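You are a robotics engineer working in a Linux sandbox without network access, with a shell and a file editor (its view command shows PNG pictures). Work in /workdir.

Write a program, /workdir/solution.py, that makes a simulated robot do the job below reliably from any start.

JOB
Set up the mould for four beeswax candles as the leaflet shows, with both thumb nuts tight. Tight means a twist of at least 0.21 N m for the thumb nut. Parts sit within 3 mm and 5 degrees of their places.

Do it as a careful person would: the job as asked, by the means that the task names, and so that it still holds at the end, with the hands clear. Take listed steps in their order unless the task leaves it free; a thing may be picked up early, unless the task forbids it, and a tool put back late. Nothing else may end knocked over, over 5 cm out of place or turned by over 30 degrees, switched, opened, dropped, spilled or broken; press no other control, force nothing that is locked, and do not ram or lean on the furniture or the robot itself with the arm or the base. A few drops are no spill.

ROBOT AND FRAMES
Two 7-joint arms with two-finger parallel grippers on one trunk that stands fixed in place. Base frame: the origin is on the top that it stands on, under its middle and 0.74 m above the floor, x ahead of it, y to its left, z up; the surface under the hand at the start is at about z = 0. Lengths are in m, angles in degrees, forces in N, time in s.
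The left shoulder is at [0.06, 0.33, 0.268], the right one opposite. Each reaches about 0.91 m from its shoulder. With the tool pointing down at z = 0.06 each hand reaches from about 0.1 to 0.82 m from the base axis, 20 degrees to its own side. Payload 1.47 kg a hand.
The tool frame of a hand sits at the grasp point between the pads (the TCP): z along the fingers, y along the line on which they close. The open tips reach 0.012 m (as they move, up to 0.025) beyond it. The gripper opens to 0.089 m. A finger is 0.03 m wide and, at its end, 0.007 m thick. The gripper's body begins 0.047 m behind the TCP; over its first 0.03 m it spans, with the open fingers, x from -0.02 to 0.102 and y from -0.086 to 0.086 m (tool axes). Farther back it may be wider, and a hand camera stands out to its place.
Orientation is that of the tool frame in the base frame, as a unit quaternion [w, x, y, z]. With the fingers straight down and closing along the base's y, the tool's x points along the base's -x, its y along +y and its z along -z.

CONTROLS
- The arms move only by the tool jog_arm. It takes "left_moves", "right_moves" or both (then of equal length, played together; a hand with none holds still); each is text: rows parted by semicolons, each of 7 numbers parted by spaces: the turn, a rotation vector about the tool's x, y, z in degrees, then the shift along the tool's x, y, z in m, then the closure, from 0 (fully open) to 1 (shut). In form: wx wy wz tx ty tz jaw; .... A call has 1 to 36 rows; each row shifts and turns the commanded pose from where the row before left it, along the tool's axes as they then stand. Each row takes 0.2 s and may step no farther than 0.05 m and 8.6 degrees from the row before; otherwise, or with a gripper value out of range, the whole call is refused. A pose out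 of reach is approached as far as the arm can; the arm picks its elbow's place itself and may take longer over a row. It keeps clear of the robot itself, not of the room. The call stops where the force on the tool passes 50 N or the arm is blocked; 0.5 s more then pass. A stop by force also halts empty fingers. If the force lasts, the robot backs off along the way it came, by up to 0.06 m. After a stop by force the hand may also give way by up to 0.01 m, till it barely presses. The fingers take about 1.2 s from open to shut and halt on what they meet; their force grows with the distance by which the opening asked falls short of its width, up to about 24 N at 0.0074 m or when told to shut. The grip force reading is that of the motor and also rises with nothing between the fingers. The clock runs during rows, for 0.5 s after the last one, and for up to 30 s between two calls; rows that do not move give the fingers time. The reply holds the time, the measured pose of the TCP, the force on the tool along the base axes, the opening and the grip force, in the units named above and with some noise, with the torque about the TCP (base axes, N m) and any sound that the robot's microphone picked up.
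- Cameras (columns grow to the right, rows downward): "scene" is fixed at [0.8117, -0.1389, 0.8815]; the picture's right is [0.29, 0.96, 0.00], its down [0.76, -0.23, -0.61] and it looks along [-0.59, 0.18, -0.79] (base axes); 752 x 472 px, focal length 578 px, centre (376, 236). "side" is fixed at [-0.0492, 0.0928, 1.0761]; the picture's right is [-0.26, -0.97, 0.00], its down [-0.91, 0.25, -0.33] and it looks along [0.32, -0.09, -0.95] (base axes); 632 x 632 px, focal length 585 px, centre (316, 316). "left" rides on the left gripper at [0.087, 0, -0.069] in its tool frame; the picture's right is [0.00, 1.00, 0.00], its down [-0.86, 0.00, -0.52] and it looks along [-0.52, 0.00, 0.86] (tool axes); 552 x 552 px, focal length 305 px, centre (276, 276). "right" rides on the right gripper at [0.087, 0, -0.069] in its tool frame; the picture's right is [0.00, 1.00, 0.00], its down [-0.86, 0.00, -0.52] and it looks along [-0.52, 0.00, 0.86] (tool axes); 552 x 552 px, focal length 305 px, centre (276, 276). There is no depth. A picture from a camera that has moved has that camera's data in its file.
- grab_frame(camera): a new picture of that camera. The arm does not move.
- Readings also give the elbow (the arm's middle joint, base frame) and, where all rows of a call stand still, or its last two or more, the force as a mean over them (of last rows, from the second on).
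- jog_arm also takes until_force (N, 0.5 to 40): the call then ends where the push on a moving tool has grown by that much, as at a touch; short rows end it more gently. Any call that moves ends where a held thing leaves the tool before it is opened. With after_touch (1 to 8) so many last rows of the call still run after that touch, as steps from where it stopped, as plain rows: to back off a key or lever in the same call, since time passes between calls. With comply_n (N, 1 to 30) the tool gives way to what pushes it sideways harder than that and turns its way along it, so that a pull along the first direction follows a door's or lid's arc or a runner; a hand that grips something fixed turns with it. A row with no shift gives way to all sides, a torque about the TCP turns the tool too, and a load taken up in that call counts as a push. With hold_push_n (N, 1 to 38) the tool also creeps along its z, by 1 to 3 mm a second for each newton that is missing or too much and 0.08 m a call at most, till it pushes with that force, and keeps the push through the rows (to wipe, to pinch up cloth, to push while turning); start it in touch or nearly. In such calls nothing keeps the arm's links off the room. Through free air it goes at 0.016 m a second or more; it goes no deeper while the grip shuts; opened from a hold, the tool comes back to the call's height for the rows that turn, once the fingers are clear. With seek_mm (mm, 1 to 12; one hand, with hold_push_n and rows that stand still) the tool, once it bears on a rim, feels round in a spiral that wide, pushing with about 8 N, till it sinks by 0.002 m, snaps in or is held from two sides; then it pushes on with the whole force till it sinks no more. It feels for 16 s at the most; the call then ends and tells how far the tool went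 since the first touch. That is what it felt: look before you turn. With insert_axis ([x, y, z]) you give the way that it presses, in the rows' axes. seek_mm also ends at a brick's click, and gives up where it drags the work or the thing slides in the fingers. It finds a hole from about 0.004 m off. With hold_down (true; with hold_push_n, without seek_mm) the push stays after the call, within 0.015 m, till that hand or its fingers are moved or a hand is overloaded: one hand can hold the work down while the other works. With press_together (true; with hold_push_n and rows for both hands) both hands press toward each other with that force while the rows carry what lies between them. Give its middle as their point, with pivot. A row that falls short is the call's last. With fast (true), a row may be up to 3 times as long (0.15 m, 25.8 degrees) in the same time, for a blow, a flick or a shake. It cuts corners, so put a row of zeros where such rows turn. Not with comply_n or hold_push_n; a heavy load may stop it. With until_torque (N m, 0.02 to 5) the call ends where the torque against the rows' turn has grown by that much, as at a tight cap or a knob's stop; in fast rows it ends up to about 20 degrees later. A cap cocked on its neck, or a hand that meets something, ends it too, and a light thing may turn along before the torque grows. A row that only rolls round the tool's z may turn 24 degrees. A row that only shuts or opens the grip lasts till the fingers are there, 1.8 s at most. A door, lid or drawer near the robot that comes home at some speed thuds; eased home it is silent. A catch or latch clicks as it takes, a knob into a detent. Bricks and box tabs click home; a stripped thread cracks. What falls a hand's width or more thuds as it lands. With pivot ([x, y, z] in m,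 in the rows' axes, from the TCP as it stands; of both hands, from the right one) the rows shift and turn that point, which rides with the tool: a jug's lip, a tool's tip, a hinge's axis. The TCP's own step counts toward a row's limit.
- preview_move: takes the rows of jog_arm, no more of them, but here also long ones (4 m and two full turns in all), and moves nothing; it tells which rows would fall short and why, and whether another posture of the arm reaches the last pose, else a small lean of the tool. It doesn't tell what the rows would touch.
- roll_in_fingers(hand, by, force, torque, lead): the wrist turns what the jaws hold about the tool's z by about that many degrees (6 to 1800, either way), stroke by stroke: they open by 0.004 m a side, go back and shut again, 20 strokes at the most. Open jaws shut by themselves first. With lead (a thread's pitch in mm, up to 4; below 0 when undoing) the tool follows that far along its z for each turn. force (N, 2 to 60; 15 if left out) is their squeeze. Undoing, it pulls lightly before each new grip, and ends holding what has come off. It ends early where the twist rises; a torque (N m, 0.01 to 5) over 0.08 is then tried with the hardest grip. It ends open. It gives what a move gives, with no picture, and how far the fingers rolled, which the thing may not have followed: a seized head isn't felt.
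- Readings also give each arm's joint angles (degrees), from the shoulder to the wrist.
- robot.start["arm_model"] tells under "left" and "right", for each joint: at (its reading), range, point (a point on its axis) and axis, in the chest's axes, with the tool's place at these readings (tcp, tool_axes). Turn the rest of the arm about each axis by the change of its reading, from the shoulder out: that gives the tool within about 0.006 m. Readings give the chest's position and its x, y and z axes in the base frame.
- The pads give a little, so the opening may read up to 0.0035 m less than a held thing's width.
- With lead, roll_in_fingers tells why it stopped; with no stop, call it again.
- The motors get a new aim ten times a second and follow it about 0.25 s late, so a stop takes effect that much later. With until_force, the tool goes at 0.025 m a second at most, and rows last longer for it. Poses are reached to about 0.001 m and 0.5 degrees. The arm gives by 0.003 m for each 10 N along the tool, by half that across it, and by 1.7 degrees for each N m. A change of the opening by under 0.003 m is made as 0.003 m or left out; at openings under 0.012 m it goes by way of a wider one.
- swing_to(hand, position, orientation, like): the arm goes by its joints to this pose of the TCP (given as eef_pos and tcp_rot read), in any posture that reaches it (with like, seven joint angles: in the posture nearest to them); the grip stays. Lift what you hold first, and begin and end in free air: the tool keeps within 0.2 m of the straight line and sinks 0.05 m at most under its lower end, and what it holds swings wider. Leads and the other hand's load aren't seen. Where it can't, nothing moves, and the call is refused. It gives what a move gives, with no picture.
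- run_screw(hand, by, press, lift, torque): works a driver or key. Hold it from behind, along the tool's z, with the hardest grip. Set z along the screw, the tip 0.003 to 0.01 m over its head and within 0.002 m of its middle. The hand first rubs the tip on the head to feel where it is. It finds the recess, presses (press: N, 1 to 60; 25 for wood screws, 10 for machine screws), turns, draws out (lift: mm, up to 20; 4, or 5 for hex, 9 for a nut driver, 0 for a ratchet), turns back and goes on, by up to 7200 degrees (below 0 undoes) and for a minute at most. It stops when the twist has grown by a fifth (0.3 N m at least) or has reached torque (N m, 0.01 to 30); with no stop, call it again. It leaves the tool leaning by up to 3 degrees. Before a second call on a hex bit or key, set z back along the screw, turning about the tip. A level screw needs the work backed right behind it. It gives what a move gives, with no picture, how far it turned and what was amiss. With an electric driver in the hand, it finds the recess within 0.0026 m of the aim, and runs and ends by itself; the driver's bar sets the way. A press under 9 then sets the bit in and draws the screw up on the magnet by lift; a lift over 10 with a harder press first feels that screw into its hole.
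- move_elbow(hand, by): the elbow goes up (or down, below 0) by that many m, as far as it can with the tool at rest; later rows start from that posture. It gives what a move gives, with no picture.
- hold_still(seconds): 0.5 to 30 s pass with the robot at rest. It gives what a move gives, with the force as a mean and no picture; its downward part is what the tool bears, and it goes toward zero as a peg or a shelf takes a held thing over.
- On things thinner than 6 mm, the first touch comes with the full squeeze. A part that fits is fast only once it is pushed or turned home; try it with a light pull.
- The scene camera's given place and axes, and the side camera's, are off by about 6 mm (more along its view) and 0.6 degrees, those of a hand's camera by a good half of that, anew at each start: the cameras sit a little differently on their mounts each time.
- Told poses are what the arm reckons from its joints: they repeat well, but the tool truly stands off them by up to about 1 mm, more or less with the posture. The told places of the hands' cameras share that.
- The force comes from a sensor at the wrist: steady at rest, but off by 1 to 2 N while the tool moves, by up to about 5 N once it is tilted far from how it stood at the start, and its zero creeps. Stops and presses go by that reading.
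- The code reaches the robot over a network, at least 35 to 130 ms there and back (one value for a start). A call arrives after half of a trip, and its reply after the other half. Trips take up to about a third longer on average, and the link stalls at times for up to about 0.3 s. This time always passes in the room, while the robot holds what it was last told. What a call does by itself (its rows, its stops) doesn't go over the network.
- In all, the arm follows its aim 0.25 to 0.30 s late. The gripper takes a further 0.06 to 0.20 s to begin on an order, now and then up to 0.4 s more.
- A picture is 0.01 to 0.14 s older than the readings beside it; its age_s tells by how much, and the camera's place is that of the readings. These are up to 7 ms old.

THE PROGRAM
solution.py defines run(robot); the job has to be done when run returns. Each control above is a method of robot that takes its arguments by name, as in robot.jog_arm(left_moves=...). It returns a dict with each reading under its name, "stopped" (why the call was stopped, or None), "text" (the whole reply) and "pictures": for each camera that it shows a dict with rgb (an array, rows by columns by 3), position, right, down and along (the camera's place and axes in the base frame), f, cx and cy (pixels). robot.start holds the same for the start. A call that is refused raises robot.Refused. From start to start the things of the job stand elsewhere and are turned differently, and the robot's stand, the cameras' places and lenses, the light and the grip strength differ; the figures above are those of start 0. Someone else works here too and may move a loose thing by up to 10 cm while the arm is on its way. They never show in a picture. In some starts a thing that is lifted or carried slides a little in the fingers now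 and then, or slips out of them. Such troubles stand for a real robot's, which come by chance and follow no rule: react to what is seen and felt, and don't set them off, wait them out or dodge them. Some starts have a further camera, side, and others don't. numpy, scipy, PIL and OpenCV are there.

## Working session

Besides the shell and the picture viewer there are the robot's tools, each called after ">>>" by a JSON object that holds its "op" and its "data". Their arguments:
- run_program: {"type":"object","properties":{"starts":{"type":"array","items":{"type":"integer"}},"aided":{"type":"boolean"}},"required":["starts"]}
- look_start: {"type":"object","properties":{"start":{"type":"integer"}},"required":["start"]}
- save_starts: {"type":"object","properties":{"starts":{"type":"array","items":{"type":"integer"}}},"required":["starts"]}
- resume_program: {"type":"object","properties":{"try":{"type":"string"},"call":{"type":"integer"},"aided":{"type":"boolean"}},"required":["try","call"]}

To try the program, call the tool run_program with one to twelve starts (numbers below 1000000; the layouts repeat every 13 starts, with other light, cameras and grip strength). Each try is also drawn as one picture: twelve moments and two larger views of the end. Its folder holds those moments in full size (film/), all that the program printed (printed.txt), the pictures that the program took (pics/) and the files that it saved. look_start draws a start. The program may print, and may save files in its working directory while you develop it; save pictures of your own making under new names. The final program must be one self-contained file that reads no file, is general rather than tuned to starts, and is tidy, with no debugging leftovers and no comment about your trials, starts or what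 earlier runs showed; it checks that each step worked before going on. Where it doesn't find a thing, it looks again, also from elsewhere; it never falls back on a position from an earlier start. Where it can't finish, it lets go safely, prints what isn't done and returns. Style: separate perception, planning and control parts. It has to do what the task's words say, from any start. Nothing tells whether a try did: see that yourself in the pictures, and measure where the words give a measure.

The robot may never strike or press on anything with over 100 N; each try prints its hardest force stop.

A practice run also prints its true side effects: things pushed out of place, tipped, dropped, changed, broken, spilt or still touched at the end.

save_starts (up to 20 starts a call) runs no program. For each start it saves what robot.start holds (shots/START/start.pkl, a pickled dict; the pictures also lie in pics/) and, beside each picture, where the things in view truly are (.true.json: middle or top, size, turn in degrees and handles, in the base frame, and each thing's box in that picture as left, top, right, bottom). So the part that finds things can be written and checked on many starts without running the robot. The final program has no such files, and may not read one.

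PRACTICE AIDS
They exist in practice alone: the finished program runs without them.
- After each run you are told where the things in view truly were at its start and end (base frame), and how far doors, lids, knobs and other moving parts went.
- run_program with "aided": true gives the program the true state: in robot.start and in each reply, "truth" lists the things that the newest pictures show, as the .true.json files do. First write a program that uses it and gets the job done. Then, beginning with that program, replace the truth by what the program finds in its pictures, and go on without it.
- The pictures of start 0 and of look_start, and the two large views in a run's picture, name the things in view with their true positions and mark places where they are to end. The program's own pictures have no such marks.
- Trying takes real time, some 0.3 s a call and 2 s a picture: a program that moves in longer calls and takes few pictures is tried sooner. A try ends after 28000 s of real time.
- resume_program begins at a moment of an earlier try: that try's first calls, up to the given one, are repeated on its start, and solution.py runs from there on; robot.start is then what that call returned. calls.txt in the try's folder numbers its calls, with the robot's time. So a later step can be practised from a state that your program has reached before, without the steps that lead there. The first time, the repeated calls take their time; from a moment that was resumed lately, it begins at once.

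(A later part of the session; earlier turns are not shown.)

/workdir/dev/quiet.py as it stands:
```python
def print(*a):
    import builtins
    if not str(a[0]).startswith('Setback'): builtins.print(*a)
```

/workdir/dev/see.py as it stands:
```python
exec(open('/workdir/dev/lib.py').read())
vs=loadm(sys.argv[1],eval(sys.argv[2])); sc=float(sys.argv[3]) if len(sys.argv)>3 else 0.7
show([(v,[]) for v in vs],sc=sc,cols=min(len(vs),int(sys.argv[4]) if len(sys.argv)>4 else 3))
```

>>> {"op": "run_program", "data": {"starts": [54,55,56,57,58,59,60,61,62,63,64,65]}}

```text
start 54: the program ran to its end; ended at 846 s after 614 calls; force stops 0; side effects: none; picture: runs/050_start54/film.png
truly, at the start (base frame, m): mould foot middle [0.224, 0.02, 0.063], turned -93.0 degrees; mould tube middle [0.208, -0.18, 0.048], turned -90.0 degrees; wick pin middle [0.358, -0.156, 0.065], turned -90.0 degrees; mould tube middle [0.208, -0.28, 0.048], turned -90.0 degrees; wick pin middle [0.358, -0.206, 0.065], turned -90.0 degrees; mould tube middle [0.288, -0.18, 0.048], turned -90.0 degrees; wick pin middle [0.357, -0.255, 0.065], turned -90.0 degrees; mould tube middle [0.288, -0.28, 0.048], turned -90.0 degrees; wick pin middle [0.357, -0.306, 0.065], turned -90.0 degrees; pouring pan middle [0.349, 0.337, 0.025], turned -85.0 degrees; wick bar middle [0.277, 0.33, 0.021], turned -85.0 degrees; thumb nut middle [0.213, 0.375, 0.015], turned -85.0 degrees; thumb nut middle [0.222, 0.275, 0.015], turned -85.0 degrees; mould leaflet middle [0.568, 0.127, 0.133], turned -80.0 degrees; mould pan board middle [0.289, 0.332, 0.008], turned -85.0 degrees; mould tube board middle [0.273, -0.23, 0.027], turned -90.0 degrees
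truly, at the end (base frame, m): mould foot middle [0.224, 0.02, 0.063], turned -93.0 degrees; mould tube middle [0.223, -0.004, 0.056], turned 132.0 degrees; wick pin middle [0.219, -0.052, 0.085], turned -93.0 degrees; mould tube middle [0.221, -0.052, 0.056], turned 159.0 degrees; wick pin middle [0.222, -0.005, 0.085], turned -93.0 degrees; mould tube middle [0.227, 0.092, 0.056], turned 143.0 degrees; wick pin middle [0.225, 0.044, 0.085], turned -93.0 degrees; mould tube middle [0.226, 0.044, 0.056], turned 165.0 degrees; wick pin middle [0.226, 0.092, 0.085], turned -92.0 degrees; pouring pan middle [0.224, 0.02, 0.104], turned -93.0 degrees; wick bar middle [0.223, 0.02, 0.119], turned -93.0 degrees; thumb nut middle [0.218, -0.094, 0.107], turned -124.0 degrees; thumb nut middle [0.23, 0.134, 0.107], turned -113.0 degrees; yellow t-shirt middle [0.287, -0.485, 0.033], its own corners (two of the hem, then the upper outer ends) [[0.29, -0.551, 0.002], [0.292, -0.495, 0.001], [0.385, -0.457, 0.001], [0.209, -0.543, 0.006]], the middle of its top edge [0.293, -0.403, 0.002], 20% lying open; mould pan board middle [0.289, 0.332, 0.008], turned -85.0 degrees; mould tube board middle [0.272, -0.23, 0.027], turned -90.0 degrees
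The mould is set up.
end t 846.4

start 55: the program ran to its end; ended at 794 s after 590 calls; force stops 0; side effects: none; picture: runs/050_start55/film.png
truly, at the start (base frame, m): mould foot middle [0.215, 0.025, 0.063], turned -100.0 degrees; mould tube middle [0.22, -0.18, 0.048], turned -91.0 degrees; wick pin middle [0.37, -0.157, 0.065], turned -91.0 degrees; mould tube middle [0.219, -0.28, 0.048], turned -91.0 degrees; wick pin middle [0.37, -0.207, 0.065], turned -91.0 degrees; mould tube middle [0.3, -0.181, 0.048], turned -91.0 degrees; wick pin middle [0.369, -0.257, 0.065], turned -91.0 degrees; mould tube middle [0.299, -0.281, 0.048], turned -91.0 degrees; wick pin middle [0.369, -0.307, 0.065], turned -91.0 degrees; pouring pan middle [0.336, 0.32, 0.025], turned -92.0 degrees; wick bar middle [0.264, 0.322, 0.021], turned -92.0 degrees; thumb nut middle [0.206, 0.374, 0.015], turned -92.0 degrees; thumb nut middle [0.203, 0.274, 0.015], turned -92.0 degrees; mould leaflet middle [0.566, 0.06, 0.133], turned -87.0 degrees; mould pan board middle [0.276, 0.322, 0.008], turned -92.0 degrees; mould tube board middle [0.285, -0.231, 0.027], turned -91.0 degrees
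truly, at the end (base frame, m): mould foot middle [0.214, 0.025, 0.063], turned -100.0 degrees; mould tube middle [0.211, 0.002, 0.056], turned 126.0 degrees; wick pin middle [0.201, -0.046, 0.085], turned -101.0 degrees; mould tube middle [0.203, -0.046, 0.056], turned 154.0 degrees; wick pin middle [0.21, 0.002, 0.085], turned -101.0 degrees; mould tube middle [0.227, 0.096, 0.056], turned 138.0 degrees; wick pin middle [0.218, 0.049, 0.085], turned -102.0 degrees; mould tube middle [0.218, 0.049, 0.056], turned 157.0 degrees; wick pin middle [0.226, 0.096, 0.085], turned -101.0 degrees; pouring pan middle [0.214, 0.026, 0.104], turned -100.0 degrees; wick bar middle [0.214, 0.025, 0.119], turned -100.0 degrees; thumb nut middle [0.195, -0.087, 0.107], turned -137.0 degrees; thumb nut middle [0.233, 0.138, 0.107], turned -108.0 degrees; yellow t-shirt middle [0.287, -0.485, 0.033], its own corners (two of the hem, then the upper outer ends) [[0.29, -0.551, 0.002], [0.292, -0.495, 0.001], [0.385, -0.457, 0.001], [0.209, -0.543, 0.006]], the middle of its top edge [0.293, -0.403, 0.002], 20% lying open; mould pan board middle [0.276, 0.322, 0.008], turned -92.0 degrees; mould tube board middle [0.284, -0.231, 0.027], turned -91.0 degrees
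The mould is set up.
end t 793.7

start 56: the program ran to its end; ended at 773 s after 599 calls; force stops 0; side effects: none; picture: runs/050_start56/film.png
truly, at the start (base frame, m): mould foot middle [0.202, 0.024, 0.063], turned -90.0 degrees; mould tube middle [0.207, -0.189, 0.048], turned -86.0 degrees; wick pin middle [0.354, -0.153, 0.065], turned -86.0 degrees; mould tube middle [0.214, -0.288, 0.048], turned -86.0 degrees; wick pin middle [0.358, -0.203, 0.065], turned -86.0 degrees; mould tube middle [0.286, -0.183, 0.048], turned -86.0 degrees; wick pin middle [0.361, -0.252, 0.065], turned -86.0 degrees; mould tube middle [0.294, -0.282, 0.048], turned -86.0 degrees; wick pin middle [0.365, -0.303, 0.065], turned -86.0 degrees; pouring pan middle [0.333, 0.32, 0.025], turned -90.0 degrees; wick bar middle [0.261, 0.32, 0.021], turned -90.0 degrees; thumb nut middle [0.201, 0.37, 0.015], turned -90.0 degrees; thumb nut middle [0.201, 0.27, 0.015], turned -90.0 degrees; mould leaflet middle [0.582, 0.123, 0.133], turned -84.0 degrees; mould tube board middle [0.275, -0.234, 0.027], turned -86.0 degrees; mould pan board middle [0.273, 0.32, 0.008], turned -90.0 degrees
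truly, at the end (base frame, m): mould foot middle [0.202, 0.024, 0.063], turned -90.0 degrees; mould tube middle [0.203, -0.001, 0.056], turned 139.0 degrees; wick pin middle [0.202, -0.049, 0.085], turned -80.0 degrees; mould tube middle [0.202, -0.049, 0.056], turned 168.0 degrees; wick pin middle [0.202, -0.001, 0.085], turned -81.0 degrees; mould tube middle [0.204, 0.096, 0.056], turned 152.0 degrees; wick pin middle [0.204, 0.046, 0.085], turned -82.0 degrees; mould tube middle [0.203, 0.047, 0.056], turned 172.0 degrees; wick pin middle [0.204, 0.094, 0.085], turned -80.0 degrees; pouring pan middle [0.202, 0.023, 0.104], turned -91.0 degrees; wick bar middle [0.203, 0.023, 0.119], turned -90.0 degrees; thumb nut middle [0.201, -0.09, 0.107], turned -122.0 degrees; thumb nut middle [0.203, 0.138, 0.107], turned -103.0 degrees; yellow t-shirt middle [0.287, -0.485, 0.033], its own corners (two of the hem, then the upper outer ends) [[0.29, -0.551, 0.002], [0.292, -0.495, 0.001], [0.385, -0.457, 0.001], [0.209, -0.543, 0.006]], the middle of its top edge [0.293, -0.403, 0.002], 20% lying open; mould pan board middle [0.273, 0.32, 0.008], turned -90.0 degrees; mould tube board middle [0.274, -0.234, 0.027], turned -86.0 degrees
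The mould is set up.
end t 773.3

start 57: the program ran to its end; ended at 1046 s after 712 calls; force stops 0; side effects: none; picture: runs/050_start57/film.png
truly, at the start (base frame, m): mould foot middle [0.204, 0.029, 0.063], turned -91.0 degrees; mould tube middle [0.208, -0.18, 0.048], turned -90.0 degrees; wick pin middle [0.358, -0.156, 0.065], turned -90.0 degrees; mould tube middle [0.208, -0.28, 0.048], turned -90.0 degrees; wick pin middle [0.358, -0.206, 0.065], turned -90.0 degrees; mould tube middle [0.288, -0.18, 0.048], turned -90.0 degrees; wick pin middle [0.357, -0.255, 0.065], turned -90.0 degrees; mould tube middle [0.288, -0.28, 0.048], turned -90.0 degrees; wick pin middle [0.357, -0.306, 0.065], turned -90.0 degrees; pouring pan middle [0.328, 0.326, 0.025], turned -91.0 degrees; wick bar middle [0.256, 0.327, 0.021], turned -91.0 degrees; thumb nut middle [0.197, 0.377, 0.015], turned -91.0 degrees; thumb nut middle [0.196, 0.277, 0.015], turned -91.0 degrees; mould tube board middle [0.273, -0.23, 0.027], turned -90.0 degrees; mould leaflet middle [0.589, 0.036, 0.133], turned -92.0 degrees; mould pan board middle [0.268, 0.326, 0.008], turned -91.0 degrees
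truly, at the end (base frame, m): mould foot middle [0.204, 0.029, 0.063], turned -92.0 degrees; mould tube middle [0.203, 0.006, 0.056], turned 133.0 degrees; wick pin middle [0.201, -0.043, 0.085], turned -92.0 degrees; mould tube middle [0.201, -0.043, 0.056], turned -91.0 degrees; wick pin middle [0.203, 0.004, 0.085], turned -111.0 degrees; mould tube middle [0.206, 0.102, 0.056], turned 142.0 degrees; wick pin middle [0.204, 0.052, 0.085], turned -92.0 degrees; mould tube middle [0.205, 0.054, 0.056], turned 164.0 degrees; wick pin middle [0.206, 0.1, 0.085], turned -92.0 degrees; pouring pan middle [0.203, 0.03, 0.104], turned -92.0 degrees; wick bar middle [0.203, 0.028, 0.119], turned -92.0 degrees; thumb nut middle [0.201, -0.085, 0.107], turned -133.0 degrees; thumb nut middle [0.207, 0.143, 0.107], turned -94.0 degrees; yellow t-shirt middle [0.287, -0.485, 0.033], its own corners (two of the hem, then the upper outer ends) [[0.29, -0.551, 0.002], [0.292, -0.495, 0.001], [0.385, -0.457, 0.001], [0.209, -0.543, 0.006]], the middle of its top edge [0.293, -0.403, 0.002], 20% lying open; mould pan board middle [0.268, 0.326, 0.008], turned -91.0 degrees; mould tube board middle [0.272, -0.23, 0.027], turned -90.0 degrees
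The mould is set up.
end t 1045.9

start 58: the program ran to its end; ended at 798 s after 600 calls; force stops 0; side effects: none; picture: runs/050_start58/film.png
truly, at the start (base frame, m): mould foot middle [0.208, 0.029, 0.063], turned -98.0 degrees; mould tube middle [0.218, -0.183, 0.048], turned -93.0 degrees; wick pin middle [0.369, -0.167, 0.065], turned -93.0 degrees; mould tube middle [0.212, -0.282, 0.048], turned -93.0 degrees; wick pin middle [0.366, -0.217, 0.065], turned -93.0 degrees; mould tube middle [0.298, -0.187, 0.048], turned -93.0 degrees; wick pin middle [0.363, -0.266, 0.065], turned -93.0 degrees; mould tube middle [0.292, -0.287, 0.048], turned -93.0 degrees; wick pin middle [0.36, -0.317, 0.065], turned -93.0 degrees; pouring pan middle [0.333, 0.32, 0.025], turned -90.0 degrees; wick bar middle [0.261, 0.32, 0.021], turned -90.0 degrees; thumb nut middle [0.201, 0.37, 0.015], turned -90.0 degrees; thumb nut middle [0.201, 0.27, 0.015], turned -90.0 degrees; mould leaflet middle [0.558, 0.004, 0.133], turned -99.0 degrees; mould tube board middle [0.28, -0.236, 0.027], turned -93.0 degrees; mould pan board middle [0.273, 0.32, 0.008], turned -90.0 degrees
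truly, at the end (base frame, m): mould foot middle [0.208, 0.029, 0.063], turned -97.0 degrees; mould tube middle [0.205, 0.004, 0.056], turned 126.0 degrees; wick pin middle [0.199, -0.044, 0.085], turned -105.0 degrees; mould tube middle [0.199, -0.043, 0.056], turned 152.0 degrees; wick pin middle [0.205, 0.003, 0.085], turned -105.0 degrees; mould tube middle [0.219, 0.1, 0.056], turned 138.0 degrees; wick pin middle [0.211, 0.051, 0.085], turned -104.0 degrees; mould tube middle [0.212, 0.052, 0.056], turned 157.0 degrees; wick pin middle [0.217, 0.099, 0.085], turned -104.0 degrees; pouring pan middle [0.209, 0.028, 0.104], turned -97.0 degrees; wick bar middle [0.208, 0.028, 0.119], turned -97.0 degrees; thumb nut middle [0.194, -0.084, 0.107], turned -138.0 degrees; thumb nut middle [0.223, 0.142, 0.107], turned -119.0 degrees; yellow t-shirt middle [0.287, -0.485, 0.033], its own corners (two of the hem, then the upper outer ends) [[0.29, -0.551, 0.002], [0.292, -0.495, 0.001], [0.385, -0.457, 0.001], [0.209, -0.543, 0.006]], the middle of its top edge [0.293, -0.403, 0.002], 20% lying open; mould pan board middle [0.273, 0.32, 0.008], turned -90.0 degrees; mould tube board middle [0.279, -0.237, 0.027], turned -93.0 degrees
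The mould is set up.
end t 797.9

start 59: the program ran to its end; ended at 795 s after 594 calls; force stops 0; side effects: none; picture: runs/050_start59/film.png
truly, at the start (base frame, m): mould foot middle [0.217, 0.025, 0.063], turned -87.0 degrees; mould tube middle [0.208, -0.18, 0.048], turned -90.0 degrees; wick pin middle [0.358, -0.156, 0.065], turned -90.0 degrees; mould tube middle [0.208, -0.28, 0.048], turned -90.0 degrees; wick pin middle [0.358, -0.206, 0.065], turned -90.0 degrees; mould tube middle [0.288, -0.18, 0.048], turned -90.0 degrees; wick pin middle [0.357, -0.255, 0.065], turned -90.0 degrees; mould tube middle [0.288, -0.28, 0.048], turned -90.0 degrees; wick pin middle [0.357, -0.306, 0.065], turned -90.0 degrees; pouring pan middle [0.336, 0.333, 0.025], turned -86.0 degrees; wick bar middle [0.264, 0.329, 0.021], turned -86.0 degrees; thumb nut middle [0.201, 0.375, 0.015], turned -86.0 degrees; thumb nut middle [0.207, 0.275, 0.015], turned -86.0 degrees; mould leaflet middle [0.577, -0.032, 0.133], turned -83.0 degrees; mould tube board middle [0.273, -0.23, 0.027], turned -90.0 degrees; mould pan board middle [0.276, 0.33, 0.008], turned -86.0 degrees
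truly, at the end (base frame, m): mould foot middle [0.217, 0.026, 0.063], turned -87.0 degrees; mould tube middle [0.219, 0.001, 0.056], turned 138.0 degrees; wick pin middle [0.222, -0.048, 0.085], turned -87.0 degrees; mould tube middle [0.221, -0.047, 0.056], turned 164.0 degrees; wick pin middle [0.219, 0.0, 0.085], turned -87.0 degrees; mould tube middle [0.212, 0.097, 0.056], turned 150.0 degrees; wick pin middle [0.216, 0.048, 0.085], turned -86.0 degrees; mould tube middle [0.216, 0.05, 0.056], turned 170.0 degrees; wick pin middle [0.213, 0.096, 0.085], turned -87.0 degrees; pouring pan middle [0.217, 0.026, 0.104], turned -87.0 degrees; wick bar middle [0.217, 0.025, 0.119], turned -87.0 degrees; thumb nut middle [0.223, -0.088, 0.107], turned -118.0 degrees; thumb nut middle [0.211, 0.139, 0.107], turned -103.0 degrees; yellow t-shirt middle [0.287, -0.485, 0.033], its own corners (two of the hem, then the upper outer ends) [[0.29, -0.551, 0.002], [0.292, -0.495, 0.001], [0.385, -0.457, 0.001], [0.209, -0.543, 0.006]], the middle of its top edge [0.293, -0.403, 0.002], 20% lying open; mould pan board middle [0.276, 0.329, 0.008], turned -86.0 degrees; mould tube board middle [0.273, -0.23, 0.027], turned -90.0 degrees
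The mould is set up.
end t 794.8

start 60: the program ran to its end; ended at 797 s after 586 calls; force stops 0; side effects: none; picture: runs/050_start60/film.png
truly, at the start (base frame, m): mould foot middle [0.217, 0.024, 0.063], turned -89.0 degrees; mould tube middle [0.208, -0.18, 0.048], turned -90.0 degrees; wick pin middle [0.358, -0.156, 0.065], turned -90.0 degrees; mould tube middle [0.208, -0.28, 0.048], turned -90.0 degrees; wick pin middle [0.358, -0.206, 0.065], turned -90.0 degrees; mould tube middle [0.288, -0.18, 0.048], turned -90.0 degrees; wick pin middle [0.357, -0.255, 0.065], turned -90.0 degrees; mould tube middle [0.288, -0.28, 0.048], turned -90.0 degrees; wick pin middle [0.357, -0.306, 0.065], turned -90.0 degrees; pouring pan middle [0.34, 0.318, 0.025], turned -89.0 degrees; wick bar middle [0.268, 0.317, 0.021], turned -89.0 degrees; thumb nut middle [0.208, 0.367, 0.015], turned -89.0 degrees; thumb nut middle [0.209, 0.267, 0.015], turned -89.0 degrees; mould leaflet middle [0.582, -0.058, 0.133], turned -82.0 degrees; mould pan board middle [0.28, 0.318, 0.008], turned -89.0 degrees; mould tube board middle [0.273, -0.23, 0.027], turned -90.0 degrees
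truly, at the end (base frame, m): mould foot middle [0.217, 0.024, 0.063], turned -89.0 degrees; mould tube middle [0.218, 0.001, 0.056], turned 135.0 degrees; wick pin middle [0.218, -0.049, 0.085], turned -90.0 degrees; mould tube middle [0.218, -0.047, 0.056], turned 162.0 degrees; wick pin middle [0.218, -0.001, 0.085], turned -90.0 degrees; mould tube middle [0.216, 0.097, 0.056], turned 147.0 degrees; wick pin middle [0.216, 0.047, 0.085], turned -90.0 degrees; mould tube middle [0.217, 0.049, 0.056], turned 168.0 degrees; wick pin middle [0.216, 0.095, 0.085], turned -89.0 degrees; pouring pan middle [0.217, 0.025, 0.104], turned -89.0 degrees; wick bar middle [0.217, 0.023, 0.119], turned -89.0 degrees; thumb nut middle [0.219, -0.09, 0.107], turned -128.0 degrees; thumb nut middle [0.216, 0.138, 0.107], turned -91.0 degrees; yellow t-shirt middle [0.287, -0.485, 0.033], its own corners (two of the hem, then the upper outer ends) [[0.29, -0.551, 0.002], [0.292, -0.495, 0.001], [0.385, -0.457, 0.001], [0.209, -0.543, 0.006]], the middle of its top edge [0.293, -0.403, 0.002], 20% lying open; mould pan board middle [0.28, 0.318, 0.008], turned -89.0 degrees; mould tube board middle [0.273, -0.23, 0.027], turned -90.0 degrees
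The mould is set up.
end t 796.5

start 61: the program ran to its end; ended at 896 s after 664 calls; force stops 0; side effects: none; picture: runs/050_start61/film.png
truly, at the start (base frame, m): mould foot middle [0.23, 0.023, 0.063], turned -81.0 degrees; mould tube middle [0.208, -0.18, 0.048], turned -90.0 degrees; wick pin middle [0.358, -0.156, 0.065], turned -90.0 degrees; mould tube middle [0.208, -0.28, 0.048], turned -90.0 degrees; wick pin middle [0.358, -0.206, 0.065], turned -90.0 degrees; mould tube middle [0.288, -0.18, 0.048], turned -90.0 degrees; wick pin middle [0.357, -0.255, 0.065], turned -90.0 degrees; mould tube middle [0.288, -0.28, 0.048], turned -90.0 degrees; wick pin middle [0.357, -0.306, 0.065], turned -90.0 degrees; pouring pan middle [0.339, 0.333, 0.025], turned -84.0 degrees; wick bar middle [0.267, 0.325, 0.021], turned -84.0 degrees; thumb nut middle [0.202, 0.369, 0.015], turned -84.0 degrees; thumb nut middle [0.212, 0.27, 0.015], turned -84.0 degrees; mould tube board middle [0.273, -0.23, 0.027], turned -90.0 degrees; mould leaflet middle [0.59, 0.029, 0.133], turned -87.0 degrees; mould pan board middle [0.279, 0.327, 0.008], turned -84.0 degrees
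truly, at the end (base frame, m): mould foot middle [0.225, 0.044, 0.063], turned -80.0 degrees; mould tube middle [0.229, 0.021, 0.056], turned 144.0 degrees; wick pin middle [0.358, -0.156, 0.065], turned -90.0 degrees; mould tube middle [0.238, -0.027, 0.056], turned 173.0 degrees; wick pin middle [0.358, -0.206, 0.065], turned -90.0 degrees; mould tube middle [0.213, 0.116, 0.056], turned 152.0 degrees; wick pin middle [0.357, -0.255, 0.065], turned -90.0 degrees; mould tube middle [0.222, 0.067, 0.056], turned 177.0 degrees; wick pin middle [0.357, -0.306, 0.065], turned -90.0 degrees; pouring pan middle [0.226, 0.044, 0.105], turned -81.0 degrees; wick bar middle [0.267, 0.325, 0.021], turned -84.0 degrees; thumb nut middle [0.244, -0.069, 0.107], turned 162.0 degrees; thumb nut middle [0.207, 0.156, 0.108], turned -44.0 degrees; yellow t-shirt middle [0.287, -0.485, 0.033], its own corners (two of the hem, then the upper outer ends) [[0.29, -0.551, 0.002], [0.292, -0.495, 0.001], [0.385, -0.457, 0.001], [0.209, -0.543, 0.006]], the middle of its top edge [0.293, -0.403, 0.002], 20% lying open; mould pan board middle [0.279, 0.327, 0.008], turned -84.0 degrees; mould tube board middle [0.273, -0.23, 0.027], turned -90.0 degrees
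Stopped: the left arm was stopped: stopped in row 2 (left hand): the held thing left the tool; the commanded pose is now the measured one. Not done: tighten the thumb nuts, lay the wick bar on, hang the wick pins in, check the mould.
end t 895.5

start 62: the program ran to its end; ended at 817 s after 602 calls; force stops 0; side effects: none; picture: runs/050_start62/film.png
truly, at the start (base frame, m): mould foot middle [0.229, 0.02, 0.063], turned -92.0 degrees; mould tube middle [0.208, -0.18, 0.048], turned -90.0 degrees; wick pin middle [0.358, -0.156, 0.065], turned -90.0 degrees; mould tube middle [0.208, -0.28, 0.048], turned -90.0 degrees; wick pin middle [0.358, -0.206, 0.065], turned -90.0 degrees; mould tube middle [0.288, -0.18, 0.048], turned -90.0 degrees; wick pin middle [0.357, -0.255, 0.065], turned -90.0 degrees; mould tube middle [0.288, -0.28, 0.048], turned -90.0 degrees; wick pin middle [0.357, -0.306, 0.065], turned -90.0 degrees; pouring pan middle [0.342, 0.337, 0.025], turned -86.0 degrees; wick bar middle [0.27, 0.332, 0.021], turned -86.0 degrees; thumb nut middle [0.206, 0.377, 0.015], turned -86.0 degrees; thumb nut middle [0.214, 0.277, 0.015], turned -86.0 degrees; mould leaflet middle [0.601, 0.128, 0.133], turned -89.0 degrees; mould pan board middle [0.282, 0.333, 0.008], turned -86.0 degrees; mould tube board middle [0.273, -0.23, 0.027], turned -90.0 degrees
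truly, at the end (base frame, m): mould foot middle [0.229, 0.02, 0.063], turned -92.0 degrees; mould tube middle [0.229, -0.004, 0.056], turned 133.0 degrees; wick pin middle [0.226, -0.052, 0.085], turned -92.0 degrees; mould tube middle [0.228, -0.052, 0.056], turned 160.0 degrees; wick pin middle [0.228, -0.005, 0.085], turned -92.0 degrees; mould tube middle [0.231, 0.092, 0.056], turned 145.0 degrees; wick pin middle [0.229, 0.043, 0.085], turned -91.0 degrees; mould tube middle [0.231, 0.044, 0.056], turned 165.0 degrees; wick pin middle [0.23, 0.091, 0.085], turned -93.0 degrees; pouring pan middle [0.229, 0.02, 0.104], turned -91.0 degrees; wick bar middle [0.228, 0.019, 0.119], turned -92.0 degrees; thumb nut middle [0.226, -0.094, 0.107], turned -119.0 degrees; thumb nut middle [0.233, 0.134, 0.107], turned -110.0 degrees; yellow t-shirt middle [0.287, -0.485, 0.033], its own corners (two of the hem, then the upper outer ends) [[0.29, -0.551, 0.002], [0.292, -0.495, 0.001], [0.385, -0.457, 0.001], [0.209, -0.543, 0.006]], the middle of its top edge [0.293, -0.403, 0.002], 20% lying open; mould pan board middle [0.282, 0.333, 0.008], turned -86.0 degrees; mould tube board middle [0.272, -0.231, 0.027], turned -90.0 degrees
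The mould is set up.
end t 816.6

start 63: the program ran to its end; ended at 831 s after 591 calls; force stops 0; side effects: none; picture: runs/050_start63/film.png
truly, at the start (base frame, m): mould foot middle [0.218, 0.033, 0.063], turned -90.0 degrees; mould tube middle [0.211, -0.187, 0.048], turned -86.0 degrees; wick pin middle [0.358, -0.152, 0.065], turned -86.0 degrees; mould tube middle [0.218, -0.287, 0.048], turned -86.0 degrees; wick pin middle [0.362, -0.201, 0.065], turned -86.0 degrees; mould tube middle [0.29, -0.181, 0.048], turned -86.0 degrees; wick pin middle [0.365, -0.251, 0.065], turned -86.0 degrees; mould tube middle [0.298, -0.281, 0.048], turned -86.0 degrees; wick pin middle [0.37, -0.301, 0.065], turned -86.0 degrees; pouring pan middle [0.333, 0.32, 0.025], turned -90.0 degrees; wick bar middle [0.261, 0.32, 0.021], turned -90.0 degrees; thumb nut middle [0.201, 0.37, 0.015], turned -90.0 degrees; thumb nut middle [0.201, 0.27, 0.015], turned -90.0 degrees; mould leaflet middle [0.591, 0.008, 0.133], turned -90.0 degrees; mould tube board middle [0.279, -0.232, 0.027], turned -86.0 degrees; mould pan board middle [0.273, 0.32, 0.008], turned -90.0 degrees
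truly, at the end (base frame, m): mould foot middle [0.217, 0.033, 0.063], turned -90.0 degrees; mould tube middle [0.217, 0.01, 0.056], turned 141.0 degrees; wick pin middle [0.219, -0.039, 0.085], turned -82.0 degrees; mould tube middle [0.218, -0.038, 0.056], turned 169.0 degrees; wick pin middle [0.219, 0.009, 0.085], turned -79.0 degrees; mould tube middle [0.216, 0.106, 0.056], turned 152.0 degrees; wick pin middle [0.218, 0.057, 0.085], turned -76.0 degrees; mould tube middle [0.217, 0.058, 0.056], turned 173.0 degrees; wick pin middle [0.218, 0.105, 0.085], turned -80.0 degrees; pouring pan middle [0.217, 0.034, 0.104], turned -90.0 degrees; wick bar middle [0.218, 0.033, 0.119], turned -90.0 degrees; thumb nut middle [0.218, -0.081, 0.107], turned -134.0 degrees; thumb nut middle [0.217, 0.147, 0.107], turned -89.0 degrees; yellow t-shirt middle [0.287, -0.485, 0.033], its own corners (two of the hem, then the upper outer ends) [[0.29, -0.551, 0.002], [0.292, -0.495, 0.001], [0.385, -0.457, 0.001], [0.209, -0.543, 0.006]], the middle of its top edge [0.293, -0.403, 0.002], 20% lying open; mould pan board middle [0.273, 0.32, 0.008], turned -90.0 degrees; mould tube board middle [0.279, -0.233, 0.027], turned -86.0 degrees
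The mould is set up.
end t 830.5

start 64: the program ran to its end; ended at 864 s after 635 calls; force stops 0; side effects: none; picture: runs/050_start64/film.png
truly, at the start (base frame, m): mould foot middle [0.215, 0.019, 0.063], turned -86.0 degrees; mould tube middle [0.208, -0.18, 0.048], turned -90.0 degrees; wick pin middle [0.358, -0.156, 0.065], turned -90.0 degrees; mould tube middle [0.208, -0.28, 0.048], turned -90.0 degrees; wick pin middle [0.358, -0.206, 0.065], turned -90.0 degrees; mould tube middle [0.288, -0.18, 0.048], turned -90.0 degrees; wick pin middle [0.357, -0.255, 0.065], turned -90.0 degrees; mould tube middle [0.288, -0.28, 0.048], turned -90.0 degrees; wick pin middle [0.357, -0.306, 0.065], turned -90.0 degrees; pouring pan middle [0.341, 0.332, 0.025], turned -85.0 degrees; wick bar middle [0.27, 0.325, 0.021], turned -85.0 degrees; thumb nut middle [0.205, 0.37, 0.015], turned -85.0 degrees; thumb nut middle [0.214, 0.27, 0.015], turned -85.0 degrees; mould leaflet middle [0.576, 0.018, 0.133], turned -82.0 degrees; mould pan board middle [0.282, 0.326, 0.008], turned -85.0 degrees; mould tube board middle [0.273, -0.23, 0.027], turned -90.0 degrees
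truly, at the end (base frame, m): mould foot middle [0.215, 0.019, 0.063], turned -86.0 degrees; mould tube middle [0.217, -0.004, 0.056], turned 139.0 degrees; wick pin middle [0.221, -0.053, 0.085], turned -87.0 degrees; mould tube middle [0.221, -0.052, 0.056], turned 166.0 degrees; wick pin middle [0.217, -0.006, 0.085], turned -86.0 degrees; mould tube middle [0.209, 0.091, 0.056], turned 151.0 degrees; wick pin middle [0.214, 0.042, 0.085], turned -86.0 degrees; mould tube middle [0.212, 0.043, 0.056], turned 172.0 degrees; wick pin middle [0.211, 0.09, 0.085], turned -85.0 degrees; pouring pan middle [0.215, 0.019, 0.104], turned -85.0 degrees; wick bar middle [0.216, 0.019, 0.119], turned -85.0 degrees; thumb nut middle [0.224, -0.094, 0.107], turned -116.0 degrees; thumb nut middle [0.206, 0.133, 0.107], turned -104.0 degrees; yellow t-shirt middle [0.287, -0.485, 0.033], its own corners (two of the hem, then the upper outer ends) [[0.29, -0.551, 0.002], [0.292, -0.495, 0.001], [0.385, -0.457, 0.001], [0.209, -0.543, 0.006]], the middle of its top edge [0.293, -0.403, 0.002], 20% lying open; mould pan board middle [0.282, 0.326, 0.008], turned -85.0 degrees; mould tube board middle [0.272, -0.23, 0.027], turned -90.0 degrees
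The mould is set up.
end t 863.5

start 65: the program ran to its end; ended at 785 s after 588 calls; force stops 0; side effects: none; picture: runs/050_start65/film.png
truly, at the start (base frame, m): mould foot middle [0.219, 0.024, 0.063], turned -92.0 degrees; mould tube middle [0.214, -0.189, 0.048], turned -94.0 degrees; wick pin middle [0.365, -0.177, 0.065], turned -94.0 degrees; mould tube middle [0.207, -0.289, 0.048], turned -94.0 degrees; wick pin middle [0.362, -0.226, 0.065], turned -94.0 degrees; mould tube middle [0.294, -0.195, 0.048], turned -94.0 degrees; wick pin middle [0.357, -0.276, 0.065], turned -94.0 degrees; mould tube middle [0.287, -0.295, 0.048], turned -94.0 degrees; wick pin middle [0.354, -0.326, 0.065], turned -94.0 degrees; pouring pan middle [0.343, 0.335, 0.025], turned -82.0 degrees; wick bar middle [0.272, 0.324, 0.021], turned -82.0 degrees; thumb nut middle [0.205, 0.365, 0.015], turned -82.0 degrees; thumb nut middle [0.22, 0.266, 0.015], turned -82.0 degrees; mould leaflet middle [0.579, 0.02, 0.133], turned -83.0 degrees; mould tube board middle [0.275, -0.244, 0.027], turned -94.0 degrees; mould pan board middle [0.284, 0.326, 0.008], turned -82.0 degrees
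truly, at the end (base frame, m): mould foot middle [0.219, 0.024, 0.063], turned -92.0 degrees; mould tube middle [0.219, 0.0, 0.056], turned 131.0 degrees; wick pin middle [0.218, -0.047, 0.085], turned -101.0 degrees; mould tube middle [0.217, -0.048, 0.056], turned 159.0 degrees; wick pin middle [0.219, 0.001, 0.085], turned -100.0 degrees; mould tube middle [0.222, 0.097, 0.056], turned 144.0 degrees; wick pin middle [0.22, 0.049, 0.085], turned -100.0 degrees; mould tube middle [0.22, 0.048, 0.056], turned 164.0 degrees; wick pin middle [0.221, 0.097, 0.085], turned -99.0 degrees; pouring pan middle [0.22, 0.024, 0.104], turned -92.0 degrees; wick bar middle [0.219, 0.025, 0.119], turned -92.0 degrees; thumb nut middle [0.215, -0.09, 0.107], turned -114.0 degrees; thumb nut middle [0.223, 0.138, 0.107], turned -101.0 degrees; yellow t-shirt middle [0.287, -0.485, 0.033], its own corners (two of the hem, then the upper outer ends) [[0.29, -0.551, 0.002], [0.292, -0.495, 0.001], [0.385, -0.457, 0.001], [0.209, -0.543, 0.006]], the middle of its top edge [0.293, -0.403, 0.002], 20% lying open; mould pan board middle [0.284, 0.326, 0.008], turned -82.0 degrees; mould tube board middle [0.275, -0.244, 0.027], turned -94.0 degrees
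The mould is set up.
end t 785.4
```

```bash
cd /workdir; grep -n "took thumb" runs/050_start61/trace.txt | head -2; awk '/took pouring/{f=1} f' runs/050_start61/trace.txt | grep -v " miss \| see \| plan " | cut -c1-190 | head -110
```

```text
69:t238 p42 took thumb nut left <215.0 268.3 34.9|-175.9 33.5 7.7> 26.1 27.8
83:t266 p47 took thumb nut left <206.9 369.8 35.6|177.0 23.4 -12.5> 27.7 27.8
t209 p37 took pouring pan left <339.4 332.8 33.3|-120.2 -133.9 -0.2> 53.8 27.7
t213 p38 hold <-0.1 -0.5 -2.9|-0.1 0.3 0.3> 0.92
t213 p38 mould <1.2 -1.2 0.0|0.0 0.0 0.6> 0.97
t216 p39 hold <-0.2 -0.1 -0.3|0.5 0.2 0.0> 0.98
t216 p39 mould <-0.7 0.4 0.0|0.0 0.0 0.0> 1.16
t218 p39 lined up <0.8 0.3 33.1|0.2 -0.3 0.4>
t220 p39 entry False <0.6 0.9 -5.9|0.2 -0.3 0.3>
t222 p39 down True -0.2 [ 0.   0.3 -1.4]
t224 p40 seated pouring pan <0.0 -0.1 -0.9|0.0 0.0 0.1> 0.95 0.59
t224 p40 CK 5 5
t238 p42 took thumb nut left <215.0 268.3 34.9|-175.9 33.5 7.7> 26.1 27.8
t241 p43 hold <-0.7 0.4 0.3|-0.0 -1.0 0.0> 1.32
t241 p43 mould <0.4 -0.0 0.0|0.0 0.0 0.3> 0.92
t244 p44 hold <0.0 0.0 0.0|-0.0 -0.2 -0.0> 1.32
t244 p44 mould <-0.2 0.5 0.0|0.0 0.0 -0.2> 0.83
t246 p44 lined up <0.1 -0.6 20.8|-0.1 0.0 0.1>
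t247 p44 entry True <-0.0 -1.1 0.9|-0.2 0.0 0.1>
t252 p44 STOP left <213.0 135.8 134.5|178.5 15.1 -6.1> stopped in row 3 (left hand): it sank and bears again, or is held from two sides; the commanded pose is now the measured one
t253 p44 down True 0.2 [0.3 0.2 0.6]
t256 p45 seated thumb nut <0.5 0.9 0.9|0.0 0.0 0.5> 0.79 0.64
t256 p45 CK 6 6
t266 p47 took thumb nut left <206.9 369.8 35.6|177.0 23.4 -12.5> 27.7 27.8
t271 p48 hold <0.0 0.4 0.3|0.0 -1.1 0.0> 1.26
t271 p48 mould <0.2 -1.5 0.0|0.0 0.0 -0.5> 0.85
t273 p49 hold <0.3 0.1 -0.1|0.0 -0.3 0.0> 1.31
t273 p49 mould <-0.3 -0.0 0.0|0.0 0.0 0.2> 0.94
t275 p49 lined up <-0.3 -0.7 21.3|0.2 -0.0 -0.2>
t277 p49 entry False <-0.7 0.3 -6.2|0.2 -0.0 -0.2>
t278 p49 down True 0.2 [ 0.  -0.3  0.7]
t281 p50 seated thumb nut <0.5 0.8 0.9|0.0 0.0 -0.2> 0.86 0.43
t281 p50 CK 7 7
t287 p52 mould <-0.4 0.4 0.0|0.0 0.0 0.4> 0.88
t304 p52 nut 108 122.3 1620
t391 p52 nut 108 116.5 643
t436 p52 nut 108 114.2 -20
t452 p52 nut 111 121.9 1315
t532 p52 nut 111 117.6 75
t532 p52 CK 8 7
t556 p52 tighten False 166.5 0.02 0 8 9 8 7 7 9 9 8 13 11 8 7 7 8 8 8 8 6
t603 p52 tighten False 168 0.02 0 7 10 16 14 13 16 9 8 8 12 12 7 8 9 11 7 17 14 9 10 12 8 9 9 9 9 13 15 17 15 15 15 10 9 9 11 10 10 18 14 17 20 17 18 15 12 8 8
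t650 p52 tighten False 168 0.02 0 8 7 9 7 8 8 9 7 8 9 12 9 8 9 8 8 9 3 3 -6 6 8 7 6 9 10 10 10 13 9 5 9 10 9 10 11 11 2 11 11 13 11 11 11 10 11 12 11
t659 p52 SETBACK the fingers missed a thumb nut
t669 p54 mould <0.5 0.1 0.0|0.0 0.0 -0.1> 0.86
t682 p54 SETBACK the fingers missed a thumb nut
t692 p56 mould <-0.0 0.1 0.0|0.0 0.0 -0.0> 0.85
t703 p56 STOP left <211.5 135.6 140.7|-14.9 179.3 0.2> stopped in row 1 (left hand): the held thing left the tool; the commanded pose is now the measured one
t703 p56 SETBACK the left arm was stopped: stopped in row 1 (left hand): the held thing left the tool; the commanded pose is now the measured one
t704 p56 STOP left <211.4 135.7 189.9|-14.9 179.2 0.0> stopped in row 2 (left hand): the held thing left the tool; the commanded pose is now the measured one
t704 p56 SETBACK the left arm was stopped: stopped in row 2 (left hand): the held thing left the tool; the commanded pose is now the measured one
t714 p58 mould <-6.3 -0.4 -0.0|0.0 0.0 0.1> 0.84
t729 p58 SETBACK the fingers missed a thumb nut
t739 p60 mould <0.1 -0.2 0.0|0.0 0.0 0.2> 0.87
t752 p60 SETBACK the fingers missed a thumb nut
t762 p62 mould <-0.1 0.2 0.0|0.0 0.0 -0.1> 0.85
t776 p62 SETBACK the fingers missed a thumb nut
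t786 p64 mould <-0.0 -0.0 0.0|0.0 0.0 -0.0> 0.85
t797 p64 STOP left <209.5 141.6 140.6|15.3 -179.3 -0.0> stopped in row 1 (left hand): the held thing left the tool; the commanded pose is now the measured one
t797 p64 SETBACK the left arm was stopped: stopped in row 1 (left hand): the held thing left the tool; the commanded pose is now the measured one
t798 p64 STOP left <210.0 142.2 189.6|-15.3 179.2 -0.2> stopped in row 2 (left hand): the held thing left the tool; the commanded pose is now the measured one
t798 p64 SETBACK the left arm was stopped: stopped in row 2 (left hand): the held thing left the tool; the commanded pose is now the measured one
t807 p66 mould <-6.6 -0.3 0.0|0.0 0.0 0.1> 0.84
t822 p66 SETBACK the fingers missed a thumb nut
t832 p68 mould <0.2 -0.1 0.0|0.0 0.0 0.1> 0.86
t845 p68 SETBACK the fingers missed a thumb nut
t855 p70 mould <-0.0 0.1 0.0|0.0 0.0 -0.1> 0.85
t868 p70 SETBACK the fingers missed a thumb nut
t878 p72 mould <-0.1 0.1 0.0|0.0 0.0 0.1> 0.86
t890 p72 STOP left <208.1 147.9 140.5|15.3 -179.3 -0.2> stopped in row 1 (left hand): the held thing left the tool; the commanded pose is now the measured one
t890 p72 SETBACK the left arm was stopped: stopped in row 1 (left hand): the held thing left the tool; the commanded pose is now the measured one
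t891 p72 STOP left <208.0 148.4 189.8|15.3 -179.3 -0.2> stopped in row 2 (left hand): the held thing left the tool; the commanded pose is now the measured one
t891 p72 SETBACK the left arm was stopped: stopped in row 2 (left hand): the held thing left the tool; the commanded pose is now the measured one
t891 p72 ENDED Traceback (most recent call last):
  File "solution.py", line 1921, in do
    self.steps[0][1]()
    ~~~~~~~~~~~~~~~~^^
  File "solution.py", line 1902, in screw_down
    self.persist(lambda: self.tightener.tighten(nut, step), look_again)
    ~~~~~~~~~~~~^^^^^^^^^^^^^^^^^^^^^^^^^^^^^^^^^^^^^^^^^^^^^^^^^^^^^^^
  File "solution.py", line 1864, in persist
    raise Unfinished(reason)
<run_path>.Unfinished: the left arm was stopped: stopped in row 2 (left hand): the held thing left the tool; the commanded pose is now the measured one
```

```bash
cd /workdir; for r in runs/050_start5[4-9] runs/050_start6[0-5]; do echo $r $(grep " nut " $r/trace.txt | grep -E "p[0-9]+ nut" | awk '{printf "%s/%s/%s ",$4,$5,$6}'); done; grep tighten runs/050_start60/trace.txt | cut -c1-200; ls runs/050_start61 runs/050_start61/film; python3 dev/see.py 050_start61 "[50,51,52,53,54,71]" 0.9 3
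```

```text
runs/050_start54 108.1/121.8/1620 108.1/115.8/410 108.1/114.8/122 107.6/121.9/1620 107.6/116/612 107.6/114/36
runs/050_start55 108.6/122/1620 108.6/116.5/468 108.6/114.8/-22 107.8/122/1620 107.8/116.4/669 107.8/114.3/65
runs/050_start56 108.1/121.6/1620 108.1/116/459 108.1/114.6/56 108.2/121.7/1620 108.2/116.1/470 108.2/114.5/9
runs/050_start57 108.3/121.5/1620 108.3/116.3/504 108.3/114.4/-43 108.2/122.1/1620 108.2/116.2/488 108.2/114.5/-2
runs/050_start58 108.1/122/1620 108.1/116.4/584 108.1/114.3/-20 108.4/121.7/1620 108.4/116.3/470 108.4/114.7/9
runs/050_start59 108.4/121.9/1620 108.4/116.2/439 108.4/114.8/36 107.8/121.7/1620 107.8/116/554 107.8/114.2/36
runs/050_start60 108.1/122/1620 108.1/116.2/526 108.1/114.5/37 107.9/121.5/1620 107.9/116.1/542 107.9/114.2/-5
runs/050_start61 108/122.3/1620 108/116.5/643 108/114.2/-20 111/121.9/1315 111/117.6/75
runs/050_start62 107.8/121.5/1620 107.8/115.6/426 107.8/114.4/80 108/121.8/1620 108/116.3/570 108/114.4/23
runs/050_start63 108.1/121.5/1620 108.1/116.2/532 108.1/114.3/-16 108.1/121.6/1620 108.1/116.2/525 108.1/114.3/-22
runs/050_start64 108.3/121.8/1620 108.3/116/411 108.3/114.6/6 107.9/121.5/1620 107.9/116.1/548 107.9/114.1/-28
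runs/050_start65 108.2/121.8/1620 108.2/116.2/487 108.2/114.2/-89 108/121.7/1620 108/116/506 108/114.1/-40
t583 p52 tighten True 25.5 0.003 0 19 23 24 31
t599 p52 tighten True 18.5 0.01 0 28 30
t620 p52 tighten True 28 0.003 0 16 12 9 4 1 -5 21 36
t639 p52 tighten True 21 0.02 0 3 -3 -7 16 31 34
runs/050_start61:
calls.txt
ck.pkl
film
film.png
log.pkl
pics
printed.txt
solution.py
trace.txt

runs/050_start61/film:
00_0s.png
01_35s.png
02_87s.png
03_110s.png
04_155s.png
05_218s.png
06_303s.png
07_418s.png
08_576s.png
09_674s.png
10_790s.png
11_896s.png
```

View /workdir/v/a.png

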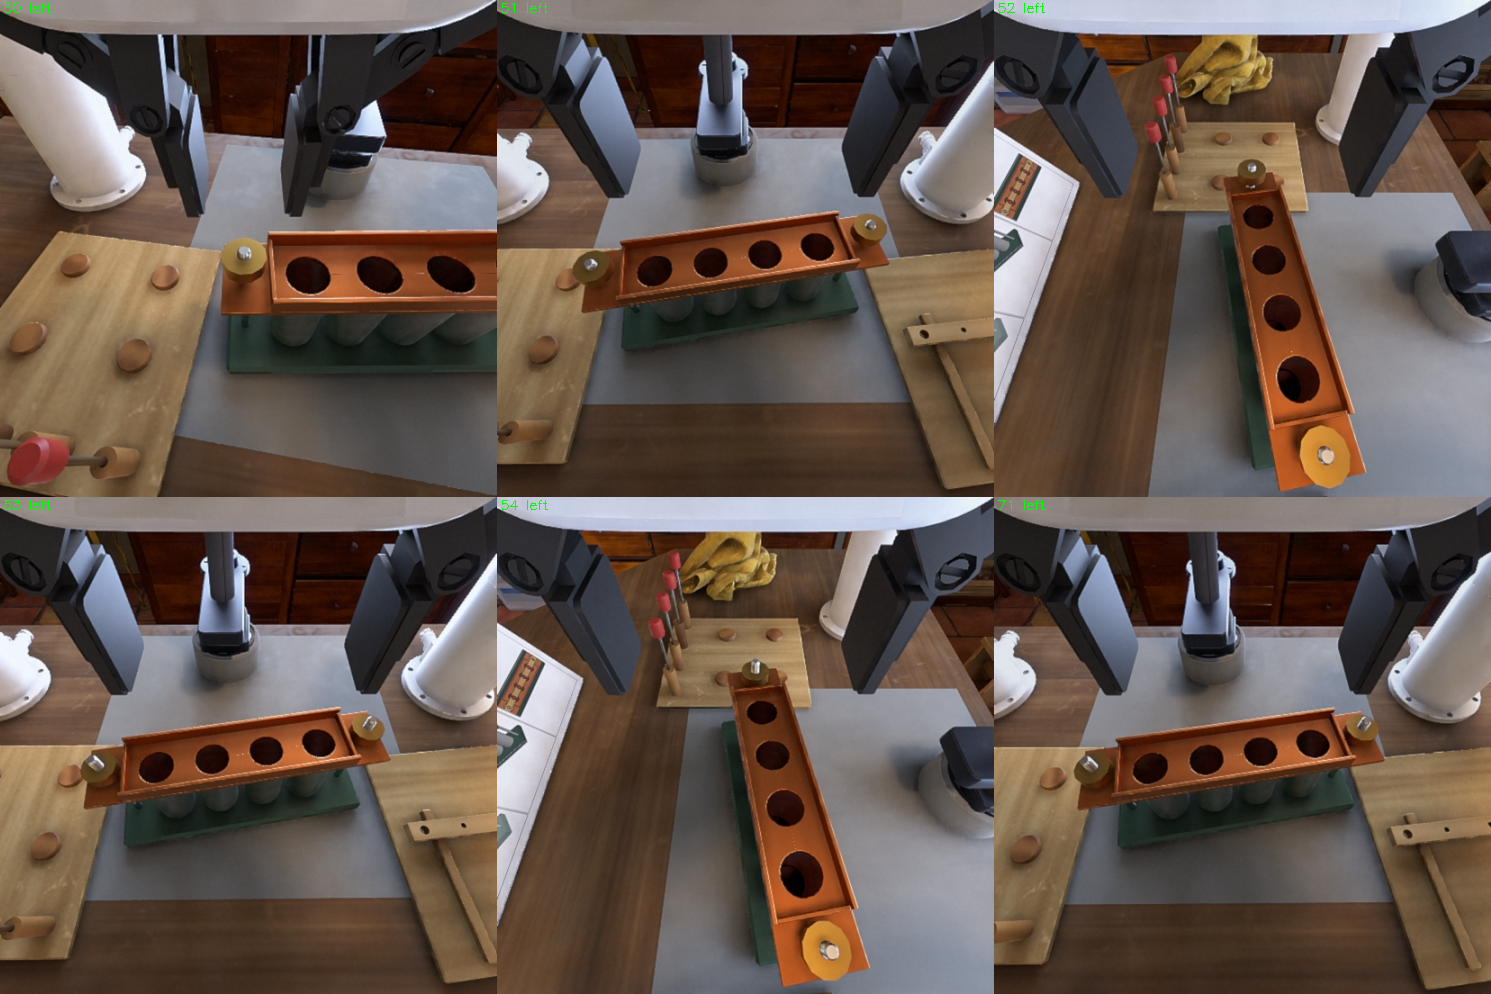

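```bash
cd /workdir; python3 -c "
from PIL import Image
ims=[Image.open(f'runs/050_start61/film/{n}.png') for n in ('06_303s','07_418s','08_576s','09_674s')]
print(ims[0].size)
w,h=ims[0].size
o=Image.new('RGB',(2*w,2*h))
for i,m in enumerate(ims): o.paste(m,((i%2)*w,(i//2)*h))
o.save('v/a.png')"; head -3 runs/050_start61/calls.txt | cut -c1-250; awk '{ if ($0 ~ / (39[0-9]|4[0-5][0-9])\.[0-9]/) print }' runs/050_start61/calls.txt | cut -c1-200 | head -70
```

```text
(640, 400)
1 2.0 s swing_to
2 3.8 s swing_to
3 5.8 s swing_to
276 390.5 s jog_arm
277 391.3 s jog_arm
278 392.5 s jog_arm
279 393.6 s jog_arm
280 395.0 s jog_arm
281 397.2 s jog_arm
282 398.6 s jog_arm
283 399.5 s jog_arm
284 401.9 s jog_arm
285 402.8 s jog_arm
286 404.2 s jog_arm
287 406.4 s jog_arm
288 408.4 s jog_arm
289 409.2 s jog_arm
290 411.4 s jog_arm
291 412.3 s jog_arm
292 413.7 s jog_arm
293 415.9 s jog_arm
294 417.6 s jog_arm
295 418.4 s jog_arm
296 420.6 s jog_arm
297 421.4 s jog_arm
298 422.6 s jog_arm
299 425.3 s jog_arm
300 426.7 s jog_arm
301 427.5 s jog_arm
302 429.8 s jog_arm
303 430.6 s jog_arm
304 432.0 s jog_arm
305 433.0 s jog_arm
306 434.7 s jog_arm
307 435.5 s jog_arm
308 436.5 s jog_arm
309 437.8 s jog_arm
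310 440.4 s swing_to
311 441.6 s jog_arm
312 442.4 s jog_arm
313 443.2 s jog_arm
314 444.5 s jog_arm
315 445.5 s jog_arm
316 446.3 s jog_arm
317 447.1 s jog_arm
318 448.5 s jog_arm
319 449.3 s jog_arm
320 450.8 s jog_arm
321 451.6 s jog_arm
322 453.1 s jog_arm
323 454.1 s jog_arm
324 455.3 s jog_arm
325 457.5 s jog_arm
326 459.1 s jog_arm
```

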